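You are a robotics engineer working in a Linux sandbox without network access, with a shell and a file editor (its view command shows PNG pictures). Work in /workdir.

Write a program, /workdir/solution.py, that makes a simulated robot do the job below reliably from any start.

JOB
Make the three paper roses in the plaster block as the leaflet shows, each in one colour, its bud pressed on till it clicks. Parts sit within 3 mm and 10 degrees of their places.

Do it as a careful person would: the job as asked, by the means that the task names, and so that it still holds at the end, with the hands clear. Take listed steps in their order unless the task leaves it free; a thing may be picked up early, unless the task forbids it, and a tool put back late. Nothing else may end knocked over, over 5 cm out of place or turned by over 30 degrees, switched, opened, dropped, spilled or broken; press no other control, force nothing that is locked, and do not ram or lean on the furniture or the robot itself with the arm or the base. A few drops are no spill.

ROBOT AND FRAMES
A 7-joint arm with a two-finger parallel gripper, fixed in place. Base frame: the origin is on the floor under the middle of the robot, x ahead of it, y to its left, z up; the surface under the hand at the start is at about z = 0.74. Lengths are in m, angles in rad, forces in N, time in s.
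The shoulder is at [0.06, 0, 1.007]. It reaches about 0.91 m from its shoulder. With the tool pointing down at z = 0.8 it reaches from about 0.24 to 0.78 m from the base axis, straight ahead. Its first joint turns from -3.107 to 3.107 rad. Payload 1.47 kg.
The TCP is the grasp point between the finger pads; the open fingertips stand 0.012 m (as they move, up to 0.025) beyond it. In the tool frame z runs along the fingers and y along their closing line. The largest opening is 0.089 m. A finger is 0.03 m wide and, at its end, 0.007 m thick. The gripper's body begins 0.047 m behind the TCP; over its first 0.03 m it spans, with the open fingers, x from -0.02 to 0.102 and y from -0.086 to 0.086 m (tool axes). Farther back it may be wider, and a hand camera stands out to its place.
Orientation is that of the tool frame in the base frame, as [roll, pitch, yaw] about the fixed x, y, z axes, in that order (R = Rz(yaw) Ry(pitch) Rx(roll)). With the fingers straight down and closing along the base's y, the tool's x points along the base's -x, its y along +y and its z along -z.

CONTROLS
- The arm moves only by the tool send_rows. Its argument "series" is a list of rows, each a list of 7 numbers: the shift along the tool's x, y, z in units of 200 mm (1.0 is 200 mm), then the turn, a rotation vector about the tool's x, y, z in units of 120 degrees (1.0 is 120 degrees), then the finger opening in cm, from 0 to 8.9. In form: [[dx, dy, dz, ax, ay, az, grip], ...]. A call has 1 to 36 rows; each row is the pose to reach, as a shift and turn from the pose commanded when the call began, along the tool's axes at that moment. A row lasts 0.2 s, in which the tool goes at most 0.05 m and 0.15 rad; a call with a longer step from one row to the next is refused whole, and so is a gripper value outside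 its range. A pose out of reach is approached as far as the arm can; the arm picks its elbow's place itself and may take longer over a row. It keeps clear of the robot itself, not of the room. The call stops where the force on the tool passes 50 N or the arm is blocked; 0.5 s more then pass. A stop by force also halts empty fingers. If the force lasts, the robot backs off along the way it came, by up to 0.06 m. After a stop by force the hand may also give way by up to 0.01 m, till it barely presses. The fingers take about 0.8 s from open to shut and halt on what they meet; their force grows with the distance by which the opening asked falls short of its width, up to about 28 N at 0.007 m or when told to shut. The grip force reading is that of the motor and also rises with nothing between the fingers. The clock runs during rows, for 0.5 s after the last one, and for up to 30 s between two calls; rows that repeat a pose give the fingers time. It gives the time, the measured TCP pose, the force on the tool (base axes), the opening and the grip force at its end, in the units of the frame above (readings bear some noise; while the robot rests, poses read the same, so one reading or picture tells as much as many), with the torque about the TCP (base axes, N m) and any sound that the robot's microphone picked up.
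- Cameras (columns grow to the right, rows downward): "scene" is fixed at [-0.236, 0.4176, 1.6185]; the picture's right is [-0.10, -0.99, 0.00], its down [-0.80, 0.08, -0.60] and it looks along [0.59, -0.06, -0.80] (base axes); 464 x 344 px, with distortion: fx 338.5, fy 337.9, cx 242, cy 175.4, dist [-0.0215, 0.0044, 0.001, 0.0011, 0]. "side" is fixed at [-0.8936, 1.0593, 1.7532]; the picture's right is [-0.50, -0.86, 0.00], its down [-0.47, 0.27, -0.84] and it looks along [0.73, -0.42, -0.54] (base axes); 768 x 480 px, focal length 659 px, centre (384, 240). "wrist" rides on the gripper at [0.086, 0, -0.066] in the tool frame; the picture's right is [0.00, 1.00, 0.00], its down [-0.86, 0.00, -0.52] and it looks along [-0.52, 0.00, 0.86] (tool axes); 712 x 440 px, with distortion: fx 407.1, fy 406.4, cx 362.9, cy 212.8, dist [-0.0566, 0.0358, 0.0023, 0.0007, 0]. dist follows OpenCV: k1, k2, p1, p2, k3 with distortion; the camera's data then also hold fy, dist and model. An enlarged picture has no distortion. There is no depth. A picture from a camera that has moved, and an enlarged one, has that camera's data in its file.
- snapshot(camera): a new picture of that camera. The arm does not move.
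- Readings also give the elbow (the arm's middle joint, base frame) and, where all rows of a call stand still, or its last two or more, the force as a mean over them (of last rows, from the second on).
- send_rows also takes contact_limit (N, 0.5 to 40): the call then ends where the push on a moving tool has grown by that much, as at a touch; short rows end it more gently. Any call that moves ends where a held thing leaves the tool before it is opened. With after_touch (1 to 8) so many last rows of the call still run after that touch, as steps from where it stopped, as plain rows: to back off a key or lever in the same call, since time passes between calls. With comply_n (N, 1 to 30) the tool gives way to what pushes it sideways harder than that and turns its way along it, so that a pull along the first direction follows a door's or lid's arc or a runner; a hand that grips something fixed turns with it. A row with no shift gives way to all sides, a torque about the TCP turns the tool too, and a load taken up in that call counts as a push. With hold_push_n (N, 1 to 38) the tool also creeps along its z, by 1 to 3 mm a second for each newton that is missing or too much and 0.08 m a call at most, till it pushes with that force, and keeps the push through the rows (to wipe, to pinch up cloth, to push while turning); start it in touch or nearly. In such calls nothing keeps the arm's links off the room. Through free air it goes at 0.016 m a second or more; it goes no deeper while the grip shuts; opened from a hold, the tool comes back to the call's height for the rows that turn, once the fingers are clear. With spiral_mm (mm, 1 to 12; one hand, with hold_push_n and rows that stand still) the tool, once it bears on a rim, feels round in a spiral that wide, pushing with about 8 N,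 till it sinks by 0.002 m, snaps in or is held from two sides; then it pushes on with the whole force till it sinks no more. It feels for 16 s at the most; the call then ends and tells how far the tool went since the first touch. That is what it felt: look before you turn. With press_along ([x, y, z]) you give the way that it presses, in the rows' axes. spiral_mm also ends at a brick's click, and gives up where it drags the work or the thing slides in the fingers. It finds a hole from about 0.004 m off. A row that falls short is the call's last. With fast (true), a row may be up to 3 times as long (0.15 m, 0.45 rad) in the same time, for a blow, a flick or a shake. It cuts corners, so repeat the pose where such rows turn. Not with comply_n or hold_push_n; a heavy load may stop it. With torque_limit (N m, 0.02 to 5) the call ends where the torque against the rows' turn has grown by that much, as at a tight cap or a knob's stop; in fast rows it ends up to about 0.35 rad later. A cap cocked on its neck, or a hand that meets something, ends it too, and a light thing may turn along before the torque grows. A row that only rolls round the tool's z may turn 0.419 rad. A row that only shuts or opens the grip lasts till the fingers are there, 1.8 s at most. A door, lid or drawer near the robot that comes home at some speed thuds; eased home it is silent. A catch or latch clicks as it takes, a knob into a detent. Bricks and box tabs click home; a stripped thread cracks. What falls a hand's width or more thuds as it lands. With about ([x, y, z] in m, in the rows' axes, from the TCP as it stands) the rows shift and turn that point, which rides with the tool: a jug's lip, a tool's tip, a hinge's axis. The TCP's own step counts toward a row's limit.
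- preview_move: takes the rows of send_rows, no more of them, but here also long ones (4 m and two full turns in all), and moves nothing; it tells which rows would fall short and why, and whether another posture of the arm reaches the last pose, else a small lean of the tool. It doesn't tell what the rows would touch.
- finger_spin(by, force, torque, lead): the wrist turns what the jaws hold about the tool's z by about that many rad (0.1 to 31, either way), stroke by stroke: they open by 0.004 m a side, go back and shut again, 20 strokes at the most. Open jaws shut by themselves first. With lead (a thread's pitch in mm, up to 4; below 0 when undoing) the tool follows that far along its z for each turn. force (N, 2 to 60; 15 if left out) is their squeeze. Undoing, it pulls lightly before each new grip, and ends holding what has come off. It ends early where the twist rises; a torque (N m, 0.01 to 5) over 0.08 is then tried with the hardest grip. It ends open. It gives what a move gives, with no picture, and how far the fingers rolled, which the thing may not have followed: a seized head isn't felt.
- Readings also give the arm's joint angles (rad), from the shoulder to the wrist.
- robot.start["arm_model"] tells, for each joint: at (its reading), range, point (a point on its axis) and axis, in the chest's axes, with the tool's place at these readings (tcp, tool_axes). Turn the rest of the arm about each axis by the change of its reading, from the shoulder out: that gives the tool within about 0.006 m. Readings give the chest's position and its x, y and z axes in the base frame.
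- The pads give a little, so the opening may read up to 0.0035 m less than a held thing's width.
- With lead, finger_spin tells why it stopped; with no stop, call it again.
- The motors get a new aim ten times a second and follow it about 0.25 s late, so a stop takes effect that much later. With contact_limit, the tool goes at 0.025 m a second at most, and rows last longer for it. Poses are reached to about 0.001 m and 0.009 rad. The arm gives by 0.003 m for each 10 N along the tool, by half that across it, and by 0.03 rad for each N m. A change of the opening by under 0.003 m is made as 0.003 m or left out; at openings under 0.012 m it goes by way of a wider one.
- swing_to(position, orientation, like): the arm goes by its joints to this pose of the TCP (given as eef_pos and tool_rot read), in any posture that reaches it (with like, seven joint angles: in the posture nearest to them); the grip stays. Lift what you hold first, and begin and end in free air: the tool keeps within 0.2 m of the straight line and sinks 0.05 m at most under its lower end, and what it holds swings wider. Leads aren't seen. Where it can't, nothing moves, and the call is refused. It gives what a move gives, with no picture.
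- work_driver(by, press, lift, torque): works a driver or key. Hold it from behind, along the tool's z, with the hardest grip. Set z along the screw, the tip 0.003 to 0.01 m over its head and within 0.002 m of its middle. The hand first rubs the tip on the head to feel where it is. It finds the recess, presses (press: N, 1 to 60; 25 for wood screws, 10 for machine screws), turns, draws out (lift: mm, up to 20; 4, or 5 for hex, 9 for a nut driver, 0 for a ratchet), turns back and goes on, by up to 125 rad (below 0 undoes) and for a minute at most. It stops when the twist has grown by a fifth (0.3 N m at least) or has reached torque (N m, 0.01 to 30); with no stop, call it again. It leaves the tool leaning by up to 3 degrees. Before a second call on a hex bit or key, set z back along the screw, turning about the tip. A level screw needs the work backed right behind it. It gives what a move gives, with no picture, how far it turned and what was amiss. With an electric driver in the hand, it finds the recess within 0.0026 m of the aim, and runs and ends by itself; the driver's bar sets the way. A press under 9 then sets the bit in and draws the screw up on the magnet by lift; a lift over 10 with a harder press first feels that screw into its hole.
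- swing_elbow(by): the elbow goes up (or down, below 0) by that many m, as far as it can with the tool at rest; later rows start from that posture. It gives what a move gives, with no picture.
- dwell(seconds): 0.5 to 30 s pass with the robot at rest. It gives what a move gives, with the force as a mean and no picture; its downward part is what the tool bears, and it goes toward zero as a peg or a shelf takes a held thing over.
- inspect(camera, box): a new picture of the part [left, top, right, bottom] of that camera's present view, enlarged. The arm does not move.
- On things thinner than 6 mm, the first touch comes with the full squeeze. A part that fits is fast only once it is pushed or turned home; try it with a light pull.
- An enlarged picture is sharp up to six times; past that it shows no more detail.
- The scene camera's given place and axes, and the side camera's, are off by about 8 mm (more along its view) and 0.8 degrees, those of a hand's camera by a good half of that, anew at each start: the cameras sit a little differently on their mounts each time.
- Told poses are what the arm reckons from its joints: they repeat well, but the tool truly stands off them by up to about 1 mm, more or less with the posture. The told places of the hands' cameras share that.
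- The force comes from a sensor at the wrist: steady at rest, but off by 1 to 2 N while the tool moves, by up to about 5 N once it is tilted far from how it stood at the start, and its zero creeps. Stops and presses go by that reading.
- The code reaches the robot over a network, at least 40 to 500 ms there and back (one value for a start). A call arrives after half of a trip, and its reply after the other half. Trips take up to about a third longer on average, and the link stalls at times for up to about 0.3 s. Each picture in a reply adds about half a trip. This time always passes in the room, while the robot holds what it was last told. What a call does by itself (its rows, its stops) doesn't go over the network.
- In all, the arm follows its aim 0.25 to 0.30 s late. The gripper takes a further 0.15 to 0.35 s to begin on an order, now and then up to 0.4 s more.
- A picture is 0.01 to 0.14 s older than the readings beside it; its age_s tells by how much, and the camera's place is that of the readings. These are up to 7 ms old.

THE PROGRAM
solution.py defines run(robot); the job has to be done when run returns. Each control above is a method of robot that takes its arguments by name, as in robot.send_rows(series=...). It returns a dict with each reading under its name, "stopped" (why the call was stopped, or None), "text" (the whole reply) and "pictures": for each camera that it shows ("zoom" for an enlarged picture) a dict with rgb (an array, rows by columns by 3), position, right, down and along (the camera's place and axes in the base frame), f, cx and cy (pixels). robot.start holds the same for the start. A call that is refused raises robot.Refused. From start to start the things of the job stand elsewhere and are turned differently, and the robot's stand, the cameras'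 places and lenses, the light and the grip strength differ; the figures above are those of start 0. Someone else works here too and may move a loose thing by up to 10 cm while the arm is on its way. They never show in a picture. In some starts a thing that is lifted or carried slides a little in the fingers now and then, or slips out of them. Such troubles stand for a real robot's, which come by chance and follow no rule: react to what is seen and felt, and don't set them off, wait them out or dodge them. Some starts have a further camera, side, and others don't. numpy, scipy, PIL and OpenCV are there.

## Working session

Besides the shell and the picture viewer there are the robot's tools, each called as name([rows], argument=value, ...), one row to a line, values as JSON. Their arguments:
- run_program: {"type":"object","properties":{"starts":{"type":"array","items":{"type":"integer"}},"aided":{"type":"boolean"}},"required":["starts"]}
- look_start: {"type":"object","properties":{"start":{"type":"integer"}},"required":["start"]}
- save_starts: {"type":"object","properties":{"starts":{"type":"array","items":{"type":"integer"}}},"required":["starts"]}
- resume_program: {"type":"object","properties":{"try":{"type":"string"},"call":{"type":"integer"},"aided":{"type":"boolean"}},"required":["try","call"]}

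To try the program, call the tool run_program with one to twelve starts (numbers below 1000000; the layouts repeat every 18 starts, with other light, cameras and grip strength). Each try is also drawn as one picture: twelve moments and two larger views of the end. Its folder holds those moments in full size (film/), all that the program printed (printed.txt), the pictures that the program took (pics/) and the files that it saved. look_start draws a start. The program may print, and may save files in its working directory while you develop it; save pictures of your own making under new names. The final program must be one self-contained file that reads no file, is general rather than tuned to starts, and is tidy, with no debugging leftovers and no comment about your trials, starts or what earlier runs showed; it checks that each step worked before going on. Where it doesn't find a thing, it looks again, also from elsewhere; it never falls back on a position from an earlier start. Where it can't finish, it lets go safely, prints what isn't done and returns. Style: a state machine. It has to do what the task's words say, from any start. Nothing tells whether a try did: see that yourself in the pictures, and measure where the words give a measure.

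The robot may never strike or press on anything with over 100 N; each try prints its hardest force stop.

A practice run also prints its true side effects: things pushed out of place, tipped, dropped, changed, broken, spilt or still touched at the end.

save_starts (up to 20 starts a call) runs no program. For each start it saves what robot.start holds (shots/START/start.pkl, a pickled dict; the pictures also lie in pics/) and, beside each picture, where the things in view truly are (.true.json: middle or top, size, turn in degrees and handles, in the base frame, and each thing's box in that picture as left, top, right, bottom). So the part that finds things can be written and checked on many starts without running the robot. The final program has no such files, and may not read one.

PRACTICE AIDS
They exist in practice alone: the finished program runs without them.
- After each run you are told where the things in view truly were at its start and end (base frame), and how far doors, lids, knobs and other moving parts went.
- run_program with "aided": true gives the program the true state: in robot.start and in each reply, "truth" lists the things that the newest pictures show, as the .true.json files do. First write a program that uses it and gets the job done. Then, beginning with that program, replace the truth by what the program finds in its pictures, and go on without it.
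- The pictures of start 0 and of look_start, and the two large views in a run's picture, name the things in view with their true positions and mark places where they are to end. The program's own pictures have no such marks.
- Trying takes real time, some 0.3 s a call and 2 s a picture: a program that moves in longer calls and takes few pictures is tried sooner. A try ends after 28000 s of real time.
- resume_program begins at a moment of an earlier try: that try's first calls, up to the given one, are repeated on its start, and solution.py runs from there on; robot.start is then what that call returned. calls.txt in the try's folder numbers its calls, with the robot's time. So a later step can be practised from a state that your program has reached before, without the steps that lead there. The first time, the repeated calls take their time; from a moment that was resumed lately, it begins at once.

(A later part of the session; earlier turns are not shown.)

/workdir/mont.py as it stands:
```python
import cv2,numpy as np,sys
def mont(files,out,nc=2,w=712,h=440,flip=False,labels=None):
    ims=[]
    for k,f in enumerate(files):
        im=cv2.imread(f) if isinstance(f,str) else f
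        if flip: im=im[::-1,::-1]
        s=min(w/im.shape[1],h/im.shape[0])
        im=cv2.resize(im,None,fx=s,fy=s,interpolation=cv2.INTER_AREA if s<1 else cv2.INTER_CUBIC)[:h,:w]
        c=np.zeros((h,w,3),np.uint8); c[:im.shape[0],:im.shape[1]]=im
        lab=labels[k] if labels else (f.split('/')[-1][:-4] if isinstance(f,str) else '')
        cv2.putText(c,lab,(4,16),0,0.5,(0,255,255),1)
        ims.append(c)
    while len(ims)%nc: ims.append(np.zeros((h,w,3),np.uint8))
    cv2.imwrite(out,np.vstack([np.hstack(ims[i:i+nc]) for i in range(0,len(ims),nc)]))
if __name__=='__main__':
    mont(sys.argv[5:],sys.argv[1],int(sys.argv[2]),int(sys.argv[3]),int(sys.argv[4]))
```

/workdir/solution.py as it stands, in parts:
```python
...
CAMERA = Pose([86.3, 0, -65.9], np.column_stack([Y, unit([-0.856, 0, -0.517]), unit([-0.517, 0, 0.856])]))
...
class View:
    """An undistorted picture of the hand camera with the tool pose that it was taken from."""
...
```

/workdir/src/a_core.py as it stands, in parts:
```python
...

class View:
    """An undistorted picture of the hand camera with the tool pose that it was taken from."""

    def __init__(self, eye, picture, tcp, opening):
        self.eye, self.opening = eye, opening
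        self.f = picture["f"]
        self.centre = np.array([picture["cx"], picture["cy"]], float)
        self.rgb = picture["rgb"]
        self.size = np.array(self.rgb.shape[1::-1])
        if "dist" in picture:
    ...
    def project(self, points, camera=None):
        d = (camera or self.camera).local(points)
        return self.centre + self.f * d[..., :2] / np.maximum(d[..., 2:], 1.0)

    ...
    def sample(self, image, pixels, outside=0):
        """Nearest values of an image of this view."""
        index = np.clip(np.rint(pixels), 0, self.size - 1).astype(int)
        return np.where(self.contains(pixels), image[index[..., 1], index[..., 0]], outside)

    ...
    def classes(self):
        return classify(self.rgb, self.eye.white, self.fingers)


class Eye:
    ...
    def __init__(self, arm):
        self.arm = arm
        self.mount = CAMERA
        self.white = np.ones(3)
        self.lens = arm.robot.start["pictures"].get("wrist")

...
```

View /workdir/v/b.png

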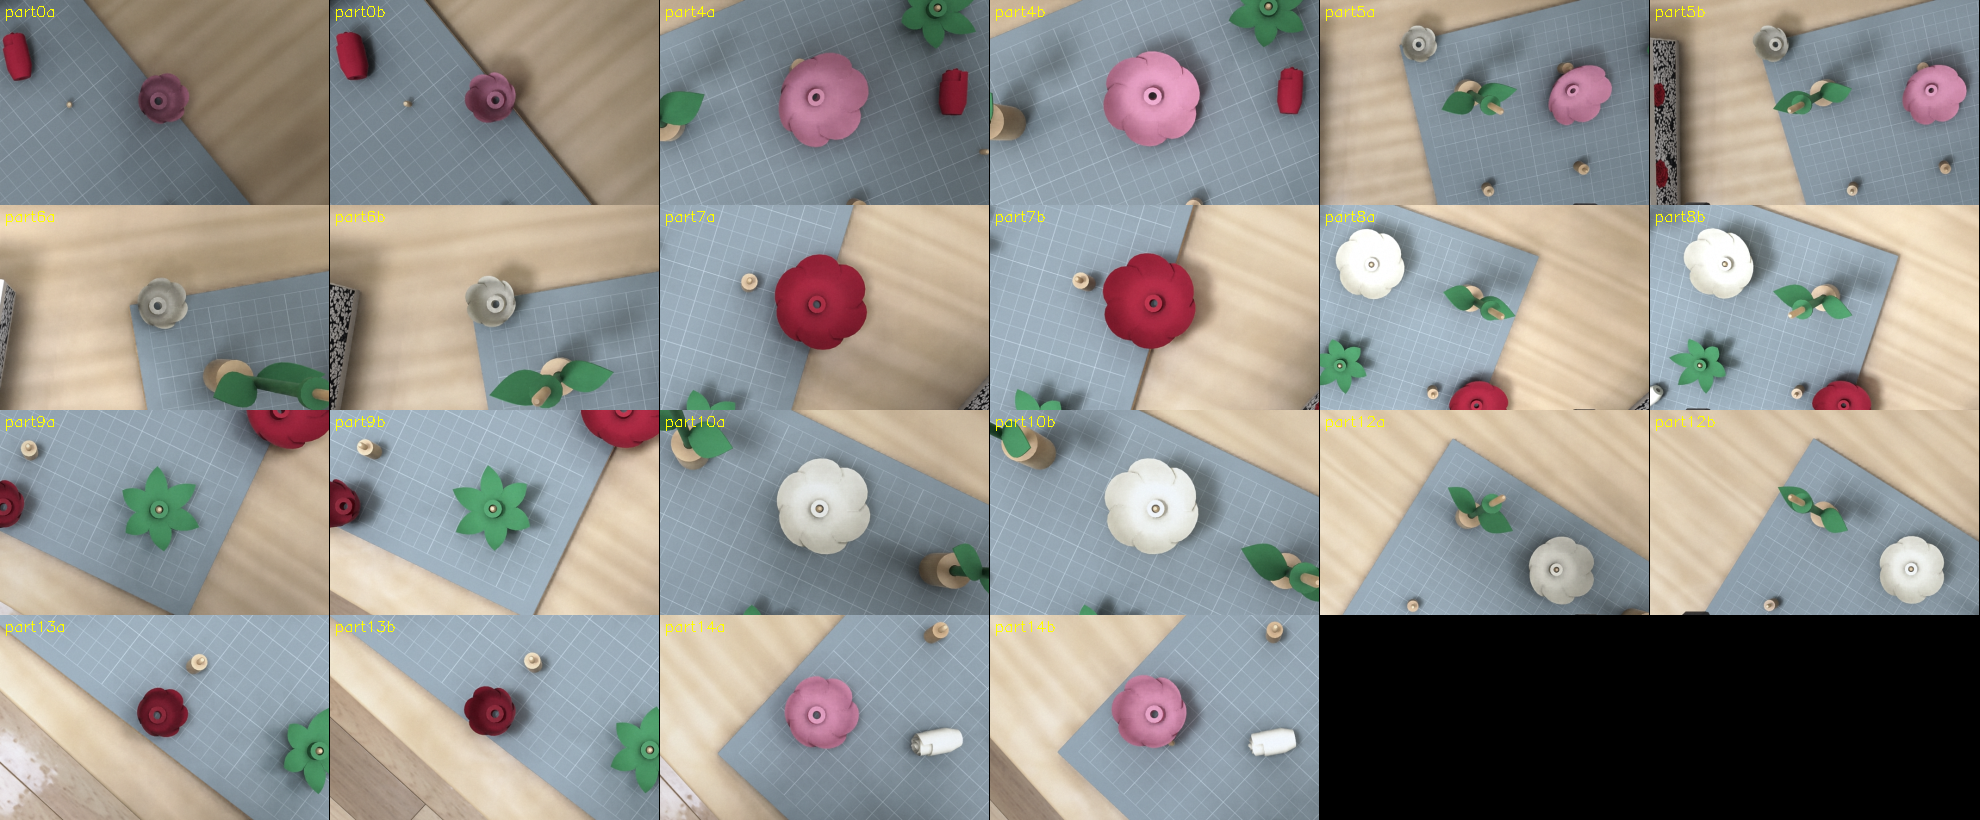

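View /workdir/v/c.png

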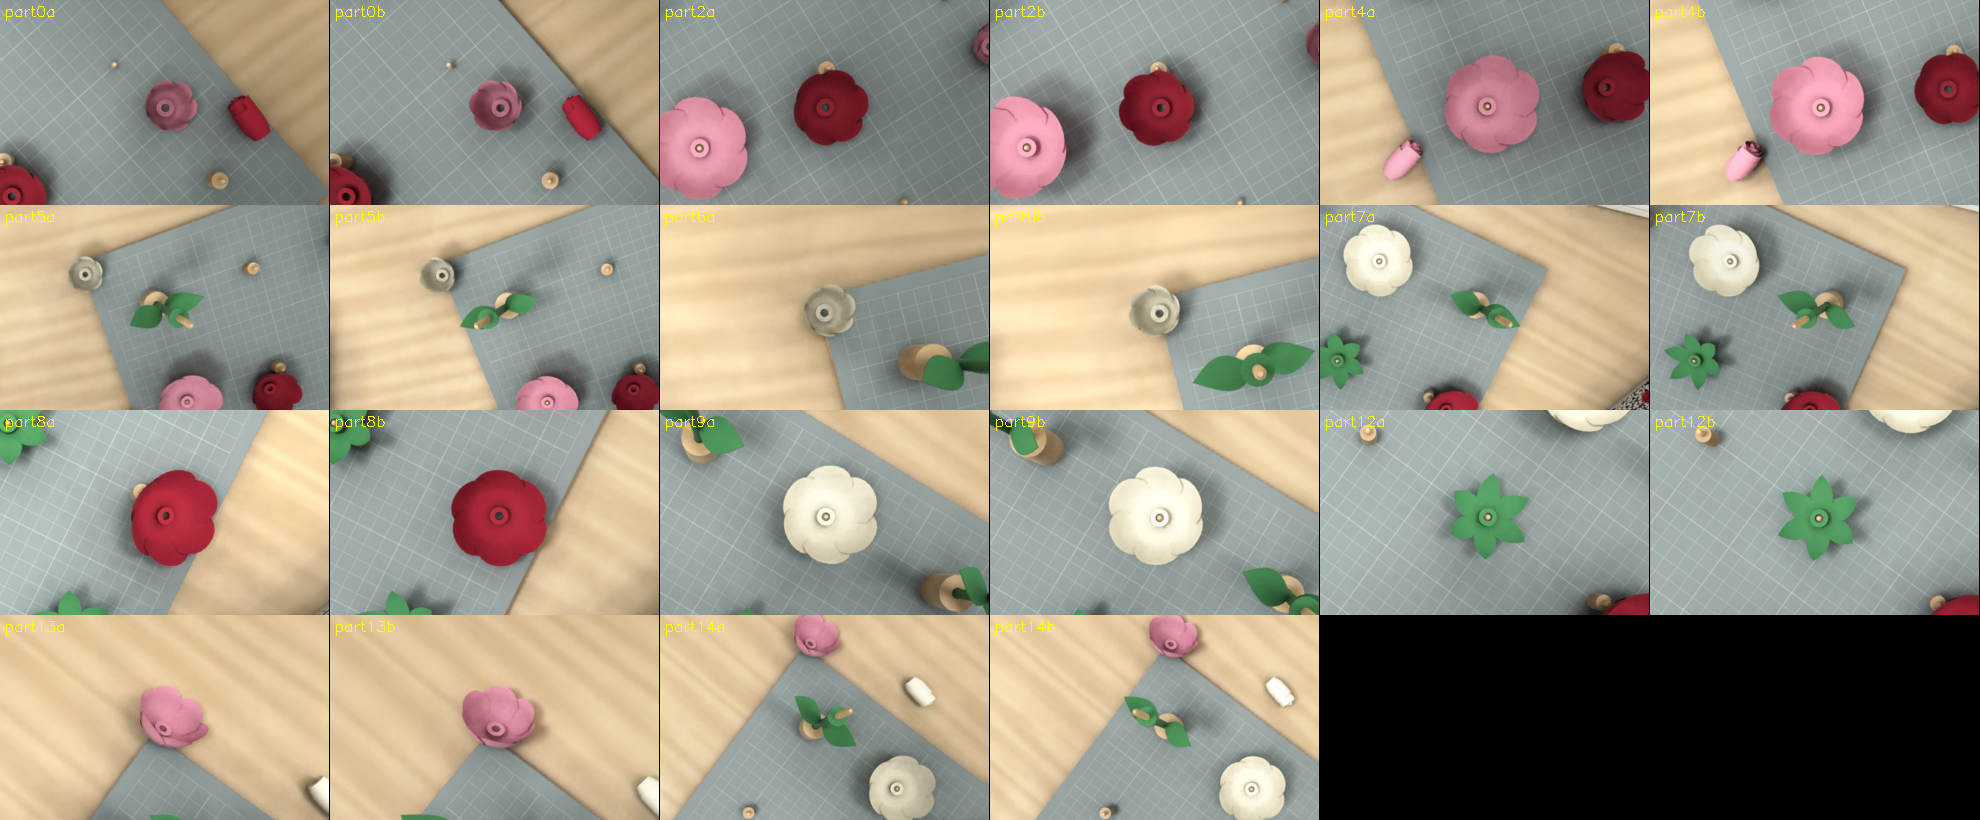

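View /workdir/v/d.png

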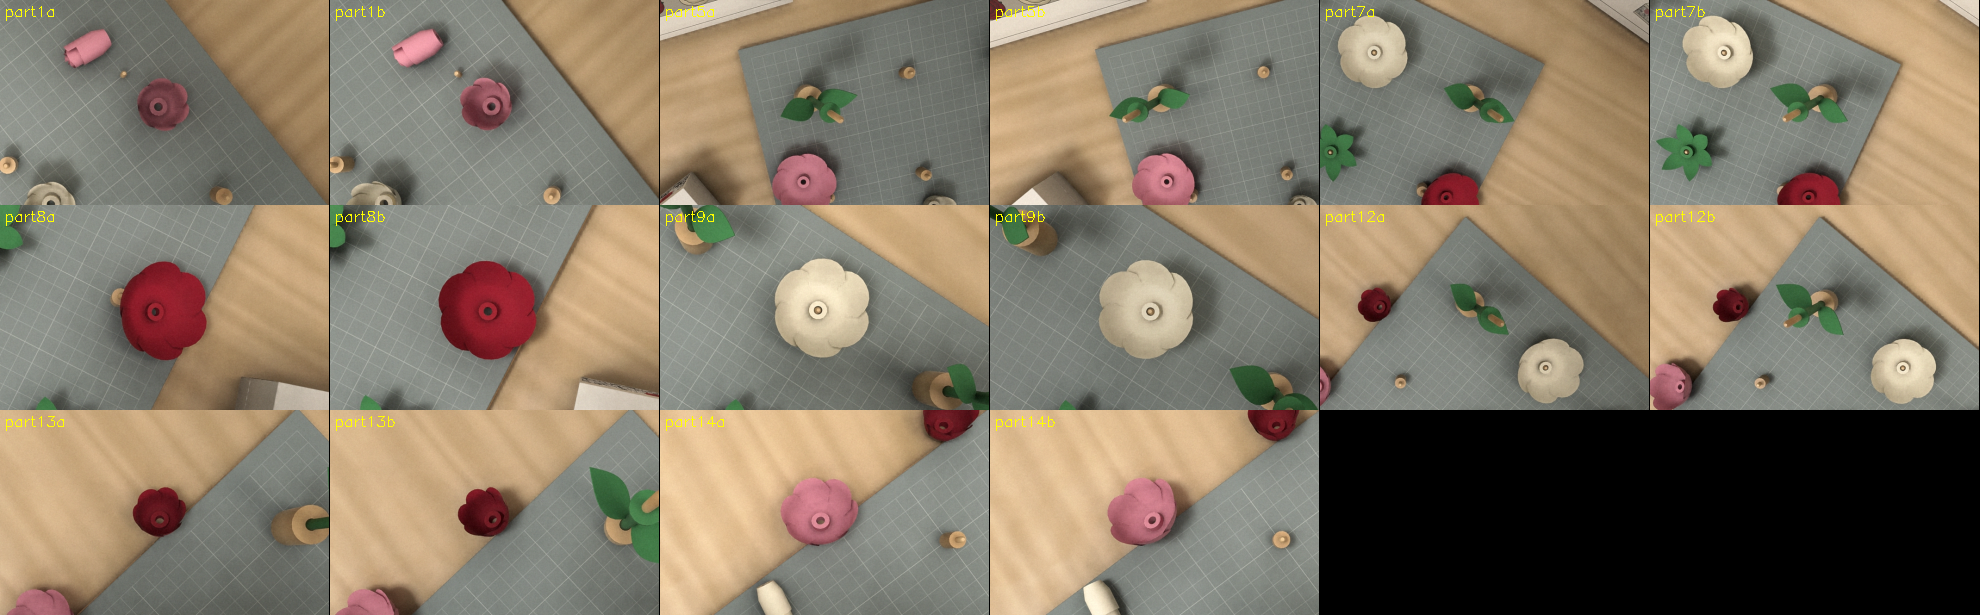

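View /workdir/v/a.png

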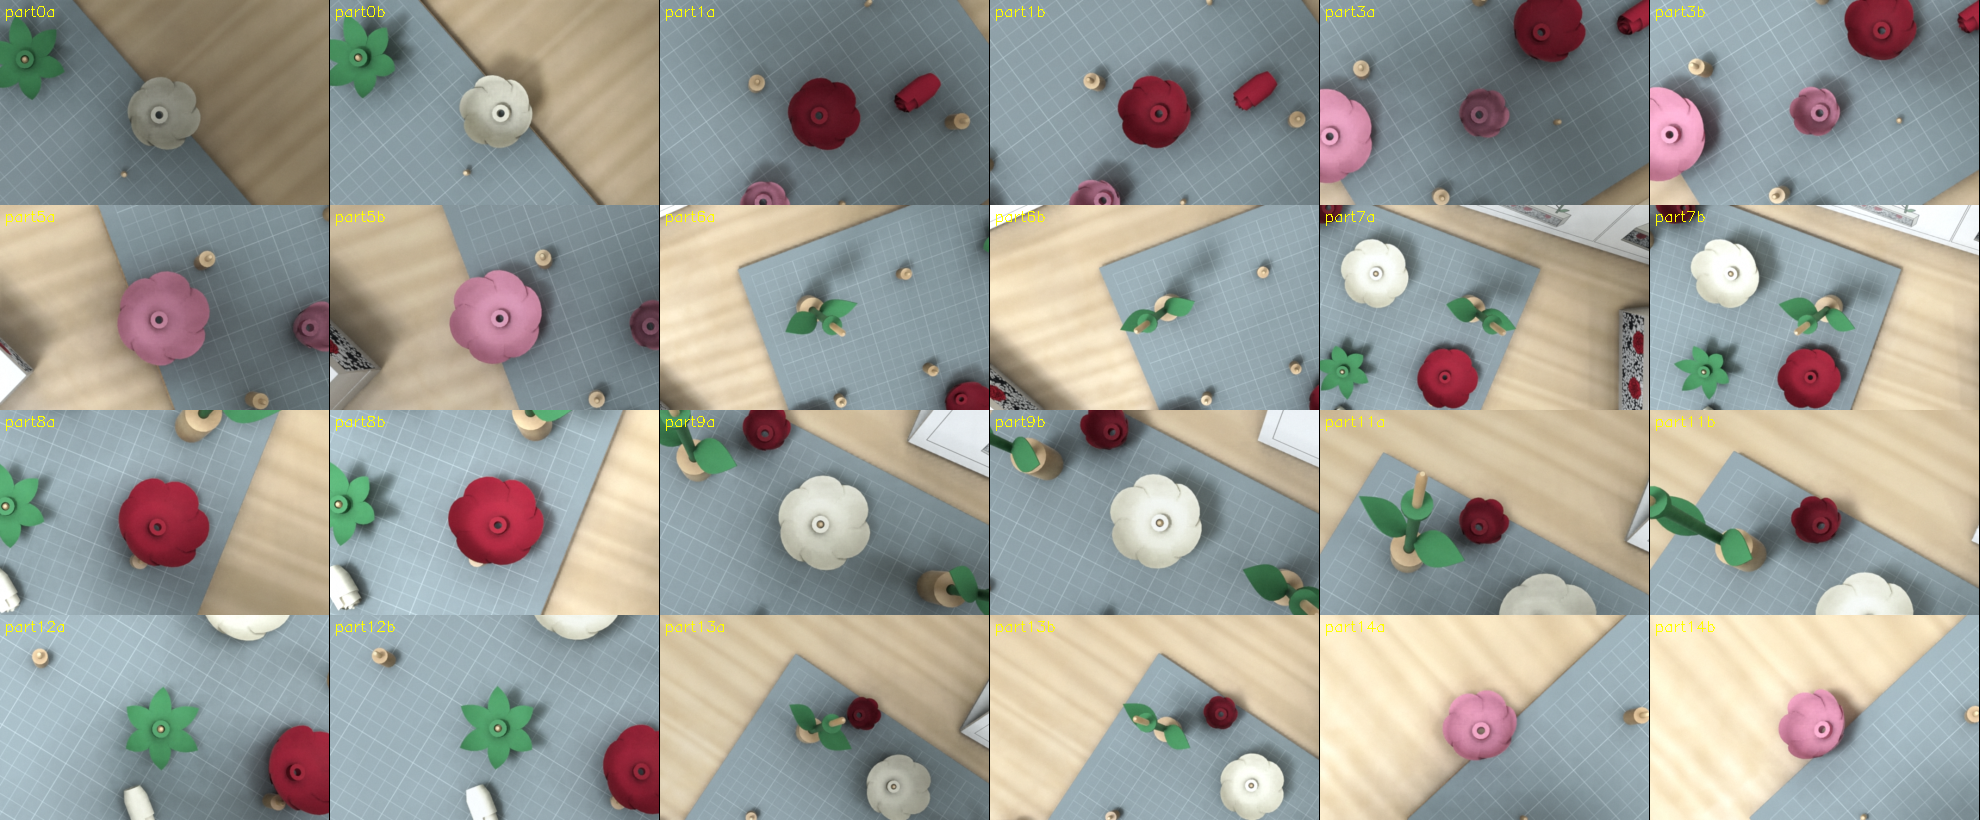

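```bash
cd /workdir
cat > build.sh <<'EOF'
#!/bin/bash
# build.sh [extra files] -> solution.py ; lib.py is always the plain concatenation
cd /workdir; python3 - "$@" <<'PY'
import glob,sys
parts=[open(f).read().strip('\n') for f in sorted(glob.glob('src/*.py'))]
text='\n\n\n'.join(parts)+'\n'
open('lib.py','w').write(text)
if sys.argv[1:]!=['lib']:
    open('solution.py','w').write(text+''.join('\n\n'+open(f).read() for f in sys.argv[1:]))
PY
EOF
chmod +x build.sh; ./build.sh lib
cat > dev.py <<'EOF'
import pickle,cv2,numpy as np,sys,time,os
os.system('./build.sh lib')
from lib import *
import lib
from mont import mont
np.set_printoptions(precision=2,suppress=True,linewidth=200)
class FakeEye(Eye):
    def __init__(s): s.mount=CAMERA; s.palette=None
def mkview(eye,d):
    A=d['R']@CAMERA.R
    pic=dict(f=d['f'],cx=d['c'][0],cy=d['c'][1],rgb=cv2.imdecode(d['png'],1),right=A[:,0],down=A[:,1],along=A[:,2])
    v=View(eye,pic,d['p'],d['opening']); v.truth=d.get('truth'); return v
def load(run):
    s=pickle.load(open(f'runs/{run}/store.pkl','rb')); eye=FakeEye()
    V={k:mkview(eye,d) for k,d in s.items() if k!='truth'}
    return eye,V,s.get('truth')
def bgr(v,g=1.0): return np.clip(255*(v.rgb/255.)**g,0,255).astype(np.uint8)[...,::-1].copy()
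def dots(im,uv,col=(0,255,255),r=1.3):
    for q in np.reshape(uv,(-1,2)):
        if np.all(abs(q)<5000): cv2.circle(im,tuple(int(x) for x in q*8),int(r*8),col,-1,cv2.LINE_AA,3)
RUNS=['009_start0','009_start7','009_start9','009_start11']
EOF
cat > t_col.py <<'EOF'
from dev import *
ims=[]
for r in RUNS:
    eye,V,T=load(r); H=np.zeros((480,640,3)); N=np.zeros((480,640))
    for k,v in V.items():
        if not k.startswith('part'): continue
        L=np.log(cv2.GaussianBlur(v.rgb.astype(np.float32),(0,0),1.5)+8)
        g=np.hypot(cv2.Sobel(L,-1,1,0),cv2.Sobel(L,-1,0,1)).max(2)
        ok=g<0.15
        a=(L[...,0]-L[...,2])[ok]; b=((L[...,0]+L[...,2])/2-L[...,1])[ok]
        x=np.clip((a+0.5)*400,0,639).astype(int); y=np.clip((0.9-b)*320,0,479).astype(int)
        np.add.at(N,(y,x),1); np.add.at(H,(y,x),v.rgb[ok])
    im=(H/np.maximum(N,1)[...,None]*np.clip(np.log(N+1)/4,0,1)[...,None]).astype(np.uint8)[...,::-1].copy()
    for a in np.arange(-.4,1.2,.2): cv2.line(im,(int((a+.5)*400),470),(int((a+.5)*400),479),(255,255,255)); cv2.putText(im,'%.1f'%a,(int((a+.5)*400)-10,465),0,.4,(255,255,255))
    for b in np.arange(-.4,.9,.2): cv2.putText(im,'%.1f'%b,(0,int((.9-b)*320)+4),0,.4,(255,255,255))
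    ims.append(im)
mont(ims,'v/a.png',2,640,480,labels=RUNS)
EOF
python3 t_col.py
```

```text
(no output)
```

View /workdir/v/a.png

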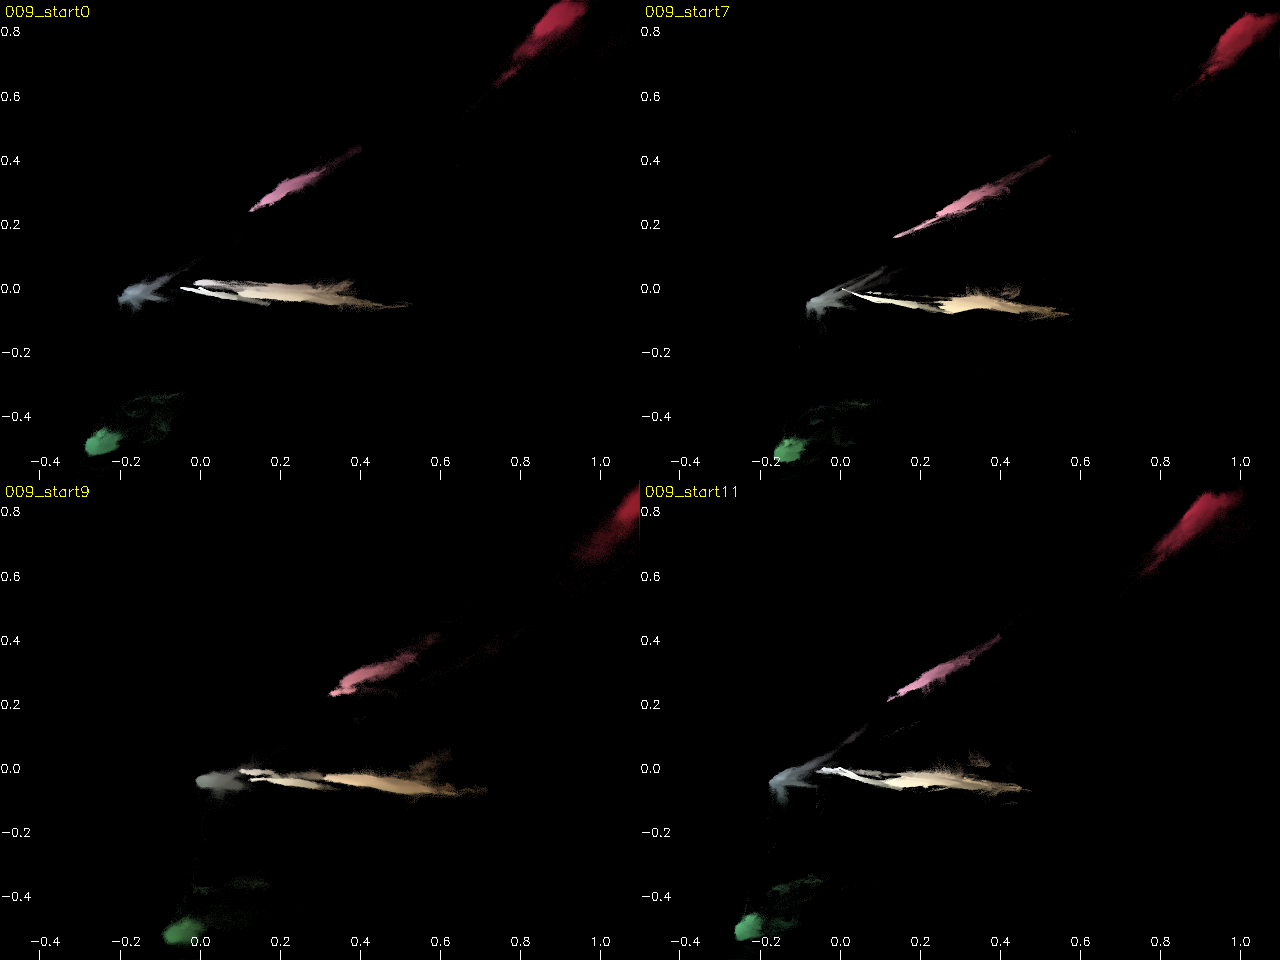

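```bash
cd /workdir && cat > t_col.py <<'EOF'
from dev import *
ims=[]
for r in RUNS:
    eye,V,T=load(r); H=np.zeros((480,640,3)); N=np.zeros((480,640))
    for k,v in V.items():
        if not (k.startswith('part') or k.startswith('cal')): continue
        I=cv2.GaussianBlur(v.rgb.astype(np.float32),(0,0),1.5); L=np.log(I+8)
        g=np.hypot(cv2.Sobel(L,-1,1,0),cv2.Sobel(L,-1,0,1)).max(2)
        b=((L[...,0]+L[...,2])/2-L[...,1])
        ok=(g<0.15)&(abs(b)<.12)&~v.fingers
        a=(L[...,0]-L[...,2])[ok]; G=I[...,0][ok]
        x=np.clip((a+0.3)*600,0,639).astype(int); y=np.clip((260-G)*1.8,0,479).astype(int)
        np.add.at(N,(y,x),1); np.add.at(H,(y,x),np.c_[128+b[ok]*2000+60,128-b[ok]*2000-60,128+0*a].clip(0,255))
    im=(H/np.maximum(N,1)[...,None]*np.clip(np.log(N+1)/4,0,1.5)[...,None]).clip(0,255).astype(np.uint8)[...,::-1].copy()
    for a in np.arange(-.2,.8,.1): cv2.putText(im,'%.1f'%a,(int((a+.3)*600)-10,475),0,.4,(255,255,255))
    for b in np.arange(50,255,50): cv2.putText(im,'%d'%b,(0,int((260-b)*1.8)+4),0,.4,(255,255,255))
    ims.append(im)
mont(ims,'v/a.png',2,640,480,labels=RUNS)
EOF
python3 t_col.py
```

```text
(no output)
```

View /workdir/v/a.png

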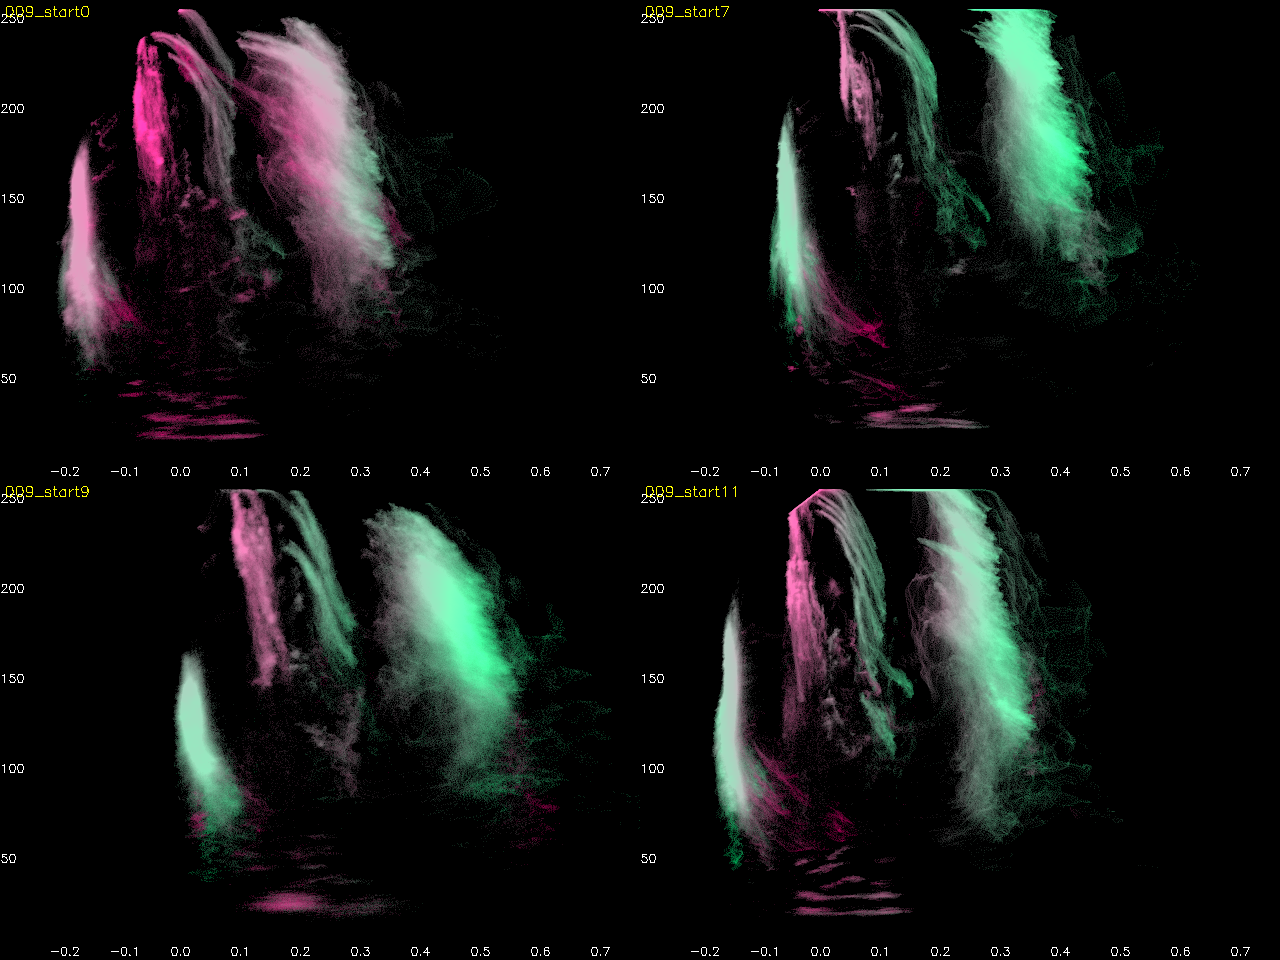

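```bash
cd /workdir && python3 - <<'EOF'
s=open('src/a_core.py').read()
s=s.replace('''        return classify(self.rgb, self.eye.white, self.fingers)''','''        return np.where(self.fingers, HIDDEN, self.eye.palette.classify(self.rgb)).astype(np.uint8)''')
s=s.replace('''        self.white = np.ones(3)\n''','''        self.palette = None\n''')
s=s.replace('''class View:
''','''HIDDEN, DARK, MAT, WOOD, GREEN, RED, CREAM, PINK = range(8)


def chroma(rgb):
    """Warmth (red over blue) and tint (magenta over green) of each pixel, and its red level."""
    smooth = cv2.GaussianBlur(rgb.astype(np.float32), (0, 0), 1.0)
    r, g, b = np.moveaxis(np.log(smooth + 8), -1, 0)
    return r - b, (r + b) / 2 - g, smooth[..., 0]


class Palette:
    """Names colours. The cutting mats, on which the green parts stand, give the white balance."""

    def __init__(self, views):
        samples = []
        for view in views:
            warmth, tint, level = chroma(view.rgb)
            green = cv2.morphologyEx(np.uint8((tint < -0.28) & (level > 15)), cv2.MORPH_OPEN, np.ones((5, 5)))
            gap = cv2.distanceTransform(1 - green, cv2.DIST_L2, 3)
            near = (gap > 6) & (gap < 25) & (level > 50) & (abs(tint) < 0.2)
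            samples.append(np.column_stack([warmth[near], tint[near]]))
        samples = np.concatenate(samples)
        self.known = len(samples) > 200
        self.mat = np.zeros(2)
        if self.known:
            coolest = np.percentile(samples[:, 0], 20)
            self.mat = np.median(samples[abs(samples[:, 0] - coolest) < 0.04], axis=0)

    def classify(self, rgb):
        """Class of each pixel. CREAM takes in white plaster and paper as well."""
        warmth, tint, level = chroma(rgb)
        warmth, tint = warmth - self.mat[0], tint - self.mat[1]
        wood = warmth + tint > np.interp(level, [110, 160, 215, 245], [0.35, 0.32, 0.28, 0.25])
        pale = warmth > np.interp(level, [60, 110, 150, 210, 230], [0.22, 0.10, 0.06, 0.05, -1])
        return np.select([tint < -0.2, (tint > 0.42) & (warmth + tint > 1.15), level < 45,
                          (tint > 0.17) & (level > 60), wood, pale & (tint < 0.09)],
                         [GREEN, RED, DARK, PINK, WOOD, CREAM], MAT)


class View:
''')
open('src/a_core.py','w').write(s)
EOF
cat >> dev.py <<'EOF'
PAL=np.array([[60,0,60],[0,0,0],[140,120,90],[60,120,170],[0,200,0],[0,0,230],[255,255,255],[220,130,255]],np.uint8)
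EOF
cat > t_mos.py <<'EOF'
from dev import *
ims=[]
for r in RUNS:
    eye,V,T=load(r); S=[v for k,v in V.items() if k.startswith('survey')]
    eye.palette=Palette(S); print(eye.palette.mat)
    gx,gy=np.meshgrid(np.arange(-250,1050,2.),np.arange(-700,1000,2.),indexing='ij'); G=np.stack([gx,gy,0*gx+756],-1)
    acc=np.zeros(gx.shape+(3,)); n=np.zeros(gx.shape)
    for v in S:
        c=v.sample(v.classes,v.project(G)); ok=c>0
        acc+=PAL[c]*ok[...,None]; n+=ok
    im=(acc/np.maximum(n,1)[...,None]).astype(np.uint8)
    for t in T:
        p=np.array(t['centre'])*1000; cv2.circle(im,(int((p[1]+700)/2),int((p[0]+250)/2)),1,(255,0,0),-1)
    ims.append(im[::-1,::-1])
mont(ims,'v/a.png',2,850,650,labels=RUNS)
EOF
python3 t_mos.py
```

```text
[-0.17 -0.02]
[-0.06 -0.04]
[ 0.02 -0.04]
[-0.16 -0.04]
```

View /workdir/v/a.png

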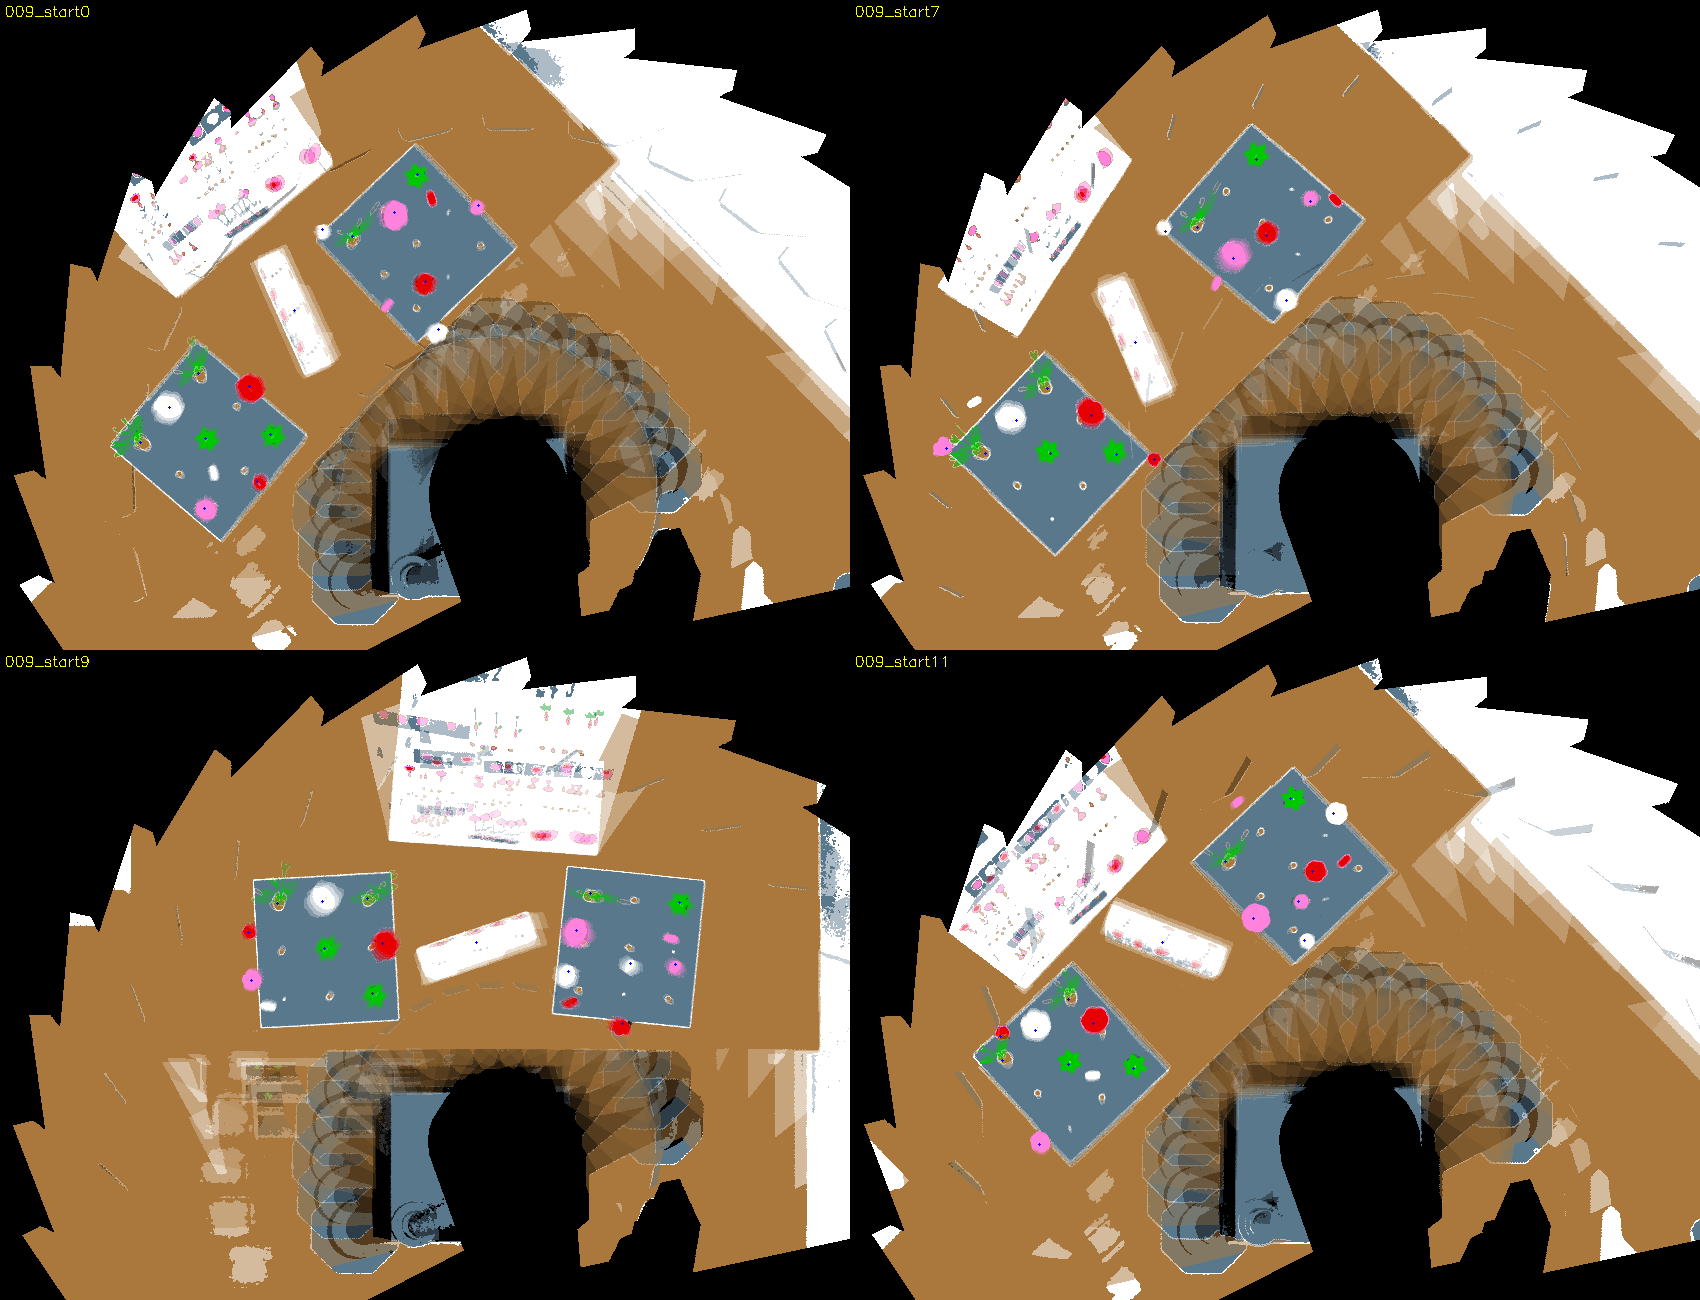

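```bash
cd /workdir && python3 -c "
import numpy as np
np.set_printoptions(precision=1,suppress=True,linewidth=200)
for k in 'LMS':
    S=np.load(f'shape_{k}.npy'); print(k,S[-1]); print(S[:-1].reshape(2,-1))
print(np.load('shape_C.npy').reshape(3,-1))
"; ls runs/004_start2/*.pkl runs/008_start2/*.pkl runs/00[567]_start2/*.pkl | xargs -n1 basename | tr '\n' ' '; cat ba0.py | head -40
```

```text
L 40.585295328368844
[[23.7 25.7 27.  27.9 28.4 28.6 28.7 28.7 28.4 27.7 26.6 25.2 23.5]
 [10.7 13.6 15.8 17.1 17.8 18.  18.  17.7 16.9 15.5 13.3 10.7  9.8]]
M 37.12453640117645
[[19.  20.  20.9 21.5 21.8 22.1 22.2 22.2 22.2 21.9 21.3 20.6 19.4]
 [13.9 16.3 18.1 19.2 20.  20.1 20.  19.9 19.5 18.6 17.1 15.1 11.5]]
S 39.275540369120336
[[12.9 13.5 14.1 14.6 14.9 15.1 15.2 15.3 15.2 14.9 14.4 14.  15. ]
 [15.  17.3 18.8 19.8 20.3 20.5 20.4 20.2 19.7 18.7 17.1 14.9 13.5]]
[[25.7 23.7 21.8 19.5 17.2 15.8 14.6 13.4]
 [-0.5  2.4  4.5  5.9  6.8  7.   7.2  6.7]
 [ 9.4  7.5  5.6  4.1  3.   2.5  2.   1.7]]
above.pkl above2.pkl blockL.pkl blockR.pkl block_top.pkl bud_end.pkl bud_top.pkl calyx_side.pkl calyx_top.pkl cl_side.pkl cl_top.pkl cm_side.pkl cm_top.pkl cs_side.pkl end.pkl final.pkl pl_side.pkl pm_top.pkl rs_side.pkl rs_top.pkl stem_foot.pkl stem_side.pkl stem_tip.pkl cal0.pkl cal1.pkl cal2.pkl cal3.pkl cal4.pkl cal5.pkl cal6.pkl cal7.pkl cal8.pkl cal9.pkl fing0.pkl fing1.5.pkl fing3.pkl fing5.pkl fing7.pkl fing8.9.pkl grip1.pkl grip2.pkl side0.pkl side8.pkl sidecam.pkl s0.pkl s1.pkl s2.pkl s3.pkl s3z.pkl s4.pkl s5.pkl cal_flat.pkl cal_tip.pkl l_notch.pkl l_petal.pkl m_notch.pkl m_petal.pkl s_notch.pkl s_petal.pkl import pickle,numpy as np,cv2
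from scipy.optimize import least_squares
from scipy.spatial.transform import Rotation as Rot
np.set_printoptions(precision=3,suppress=True,linewidth=200)
def proj(pic,P,C=None,A=None):
    C=pic['position'] if C is None else C
    A=np.array([pic['right'],pic['down'],pic['along']]) if A is None else A
    d=(np.atleast_2d(P)-C)@A.T; x,y=d[:,0]/d[:,2],d[:,1]/d[:,2]
    if 'dist' in pic:
        k1,k2,p1,p2,k3=pic['dist']; r2=x*x+y*y; g=1+k1*r2+k2*r2*r2+k3*r2**3
        x,y=x*g+2*p1*x*y+p2*(r2+2*x*x),y*g+p1*(r2+2*y*y)+2*p2*x*y
    return np.c_[pic['cx']+pic['f']*x,pic['cy']+pic.get('fy',pic['f'])*y]
def corr(d,x):
    pic=d['pic']; R=d['R']
    A=np.array([pic['right'],pic['down'],pic['along']])
    return pic['position']+R@x[:3]*1e-3, A@(R@Rot.from_rotvec(x[3:6]*1e-3).as_matrix()@R.T).T
if __name__=='__main__':
    c=np.array([0.486,-0.044,0.79]); u=np.array([np.cos(np.radians(18)),np.sin(np.radians(18)),0])
    H0=np.array([c+k*0.08*u for k in (-1,0,1)])
    D=[pickle.load(open(f'runs/005_start2/{n}.pkl','rb')) for n in [f'cal{i}' for i in range(10)]+['side0','side8']]
    obs=[]
    for d in D:
        g=d['pic']['rgb'].astype(float).mean(2); o=[]
        for p in proj(d['pic'],H0):
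            w=int(d['pic']['f']/407*18); x0,y0=int(p[0])-w,int(p[1])-w
            s=g[y0:y0+2*w,x0:x0+2*w]
            j,i=np.unravel_index(cv2.GaussianBlur(s,(0,0),2).argmin(),s.shape)
            w=int(d['pic']['f']/407*10); x0,y0=x0+i-w,y0+j-w
            s=g[y0:y0+2*w+1,x0:x0+2*w+1]; bg=np.median(np.r_[s[0],s[-1],s[:,0],s[:,-1]])
            W=np.clip((bg*0.9-s)/(bg*0.35),0,1); yy,xx=np.mgrid[:s.shape[0],:s.shape[1]]
            o.append([x0+(W*xx).sum()/W.sum(),y0+(W*yy).sum()/W.sum()])
        obs.append(np.array(o))
        print(d['R'].T@(d['pic']['position']-d['p'])*1000, d['R'].T@d['pic']['along'],d['R'].T@d['pic']['right'])
    def res(x):
        H=H0+x[6:].reshape(3,3)*1e-3
        return np.concatenate([((proj(d['pic'],H,*corr(d,x))-o)*407/d['pic']['f']).ravel() for d,o in zip(D,obs)])
    r=least_squares(res,np.zeros(15)); print(r.x[:6]); H=H0+r.x[6:].reshape(3,3)*1e-3; print(H*1000,np.linalg.norm(np.diff(H,axis=0),axis=1)*1000); print(r.fun.reshape(-1,6))
    print(np.sqrt(np.diag(np.linalg.inv(r.jac.T@r.jac)))*r.fun.std())
    np.save('he2.npy',r.x[:6])
```

```bash
cd /workdir && python3 - <<'EOF'
import pickle,glob,cv2
from mont import mont
fs=[f for f in sorted(glob.glob('runs/004_start2/*.pkl')) if any(k in f for k in ('bud','stem','side'))]
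print(fs)
ims=[cv2.convertScaleAbs(pickle.load(open(f,'rb'))['pic']['rgb'][...,::-1].copy(),alpha=1.3) for f in fs]
mont(ims,'v/a.png',4,480,298,labels=[f.split('/')[-1] for f in fs])
EOF
```

```text
['runs/004_start2/bud_end.pkl', 'runs/004_start2/bud_top.pkl', 'runs/004_start2/calyx_side.pkl', 'runs/004_start2/cl_side.pkl', 'runs/004_start2/cm_side.pkl', 'runs/004_start2/cs_side.pkl', 'runs/004_start2/pl_side.pkl', 'runs/004_start2/rs_side.pkl', 'runs/004_start2/stem_foot.pkl', 'runs/004_start2/stem_side.pkl', 'runs/004_start2/stem_tip.pkl']
```

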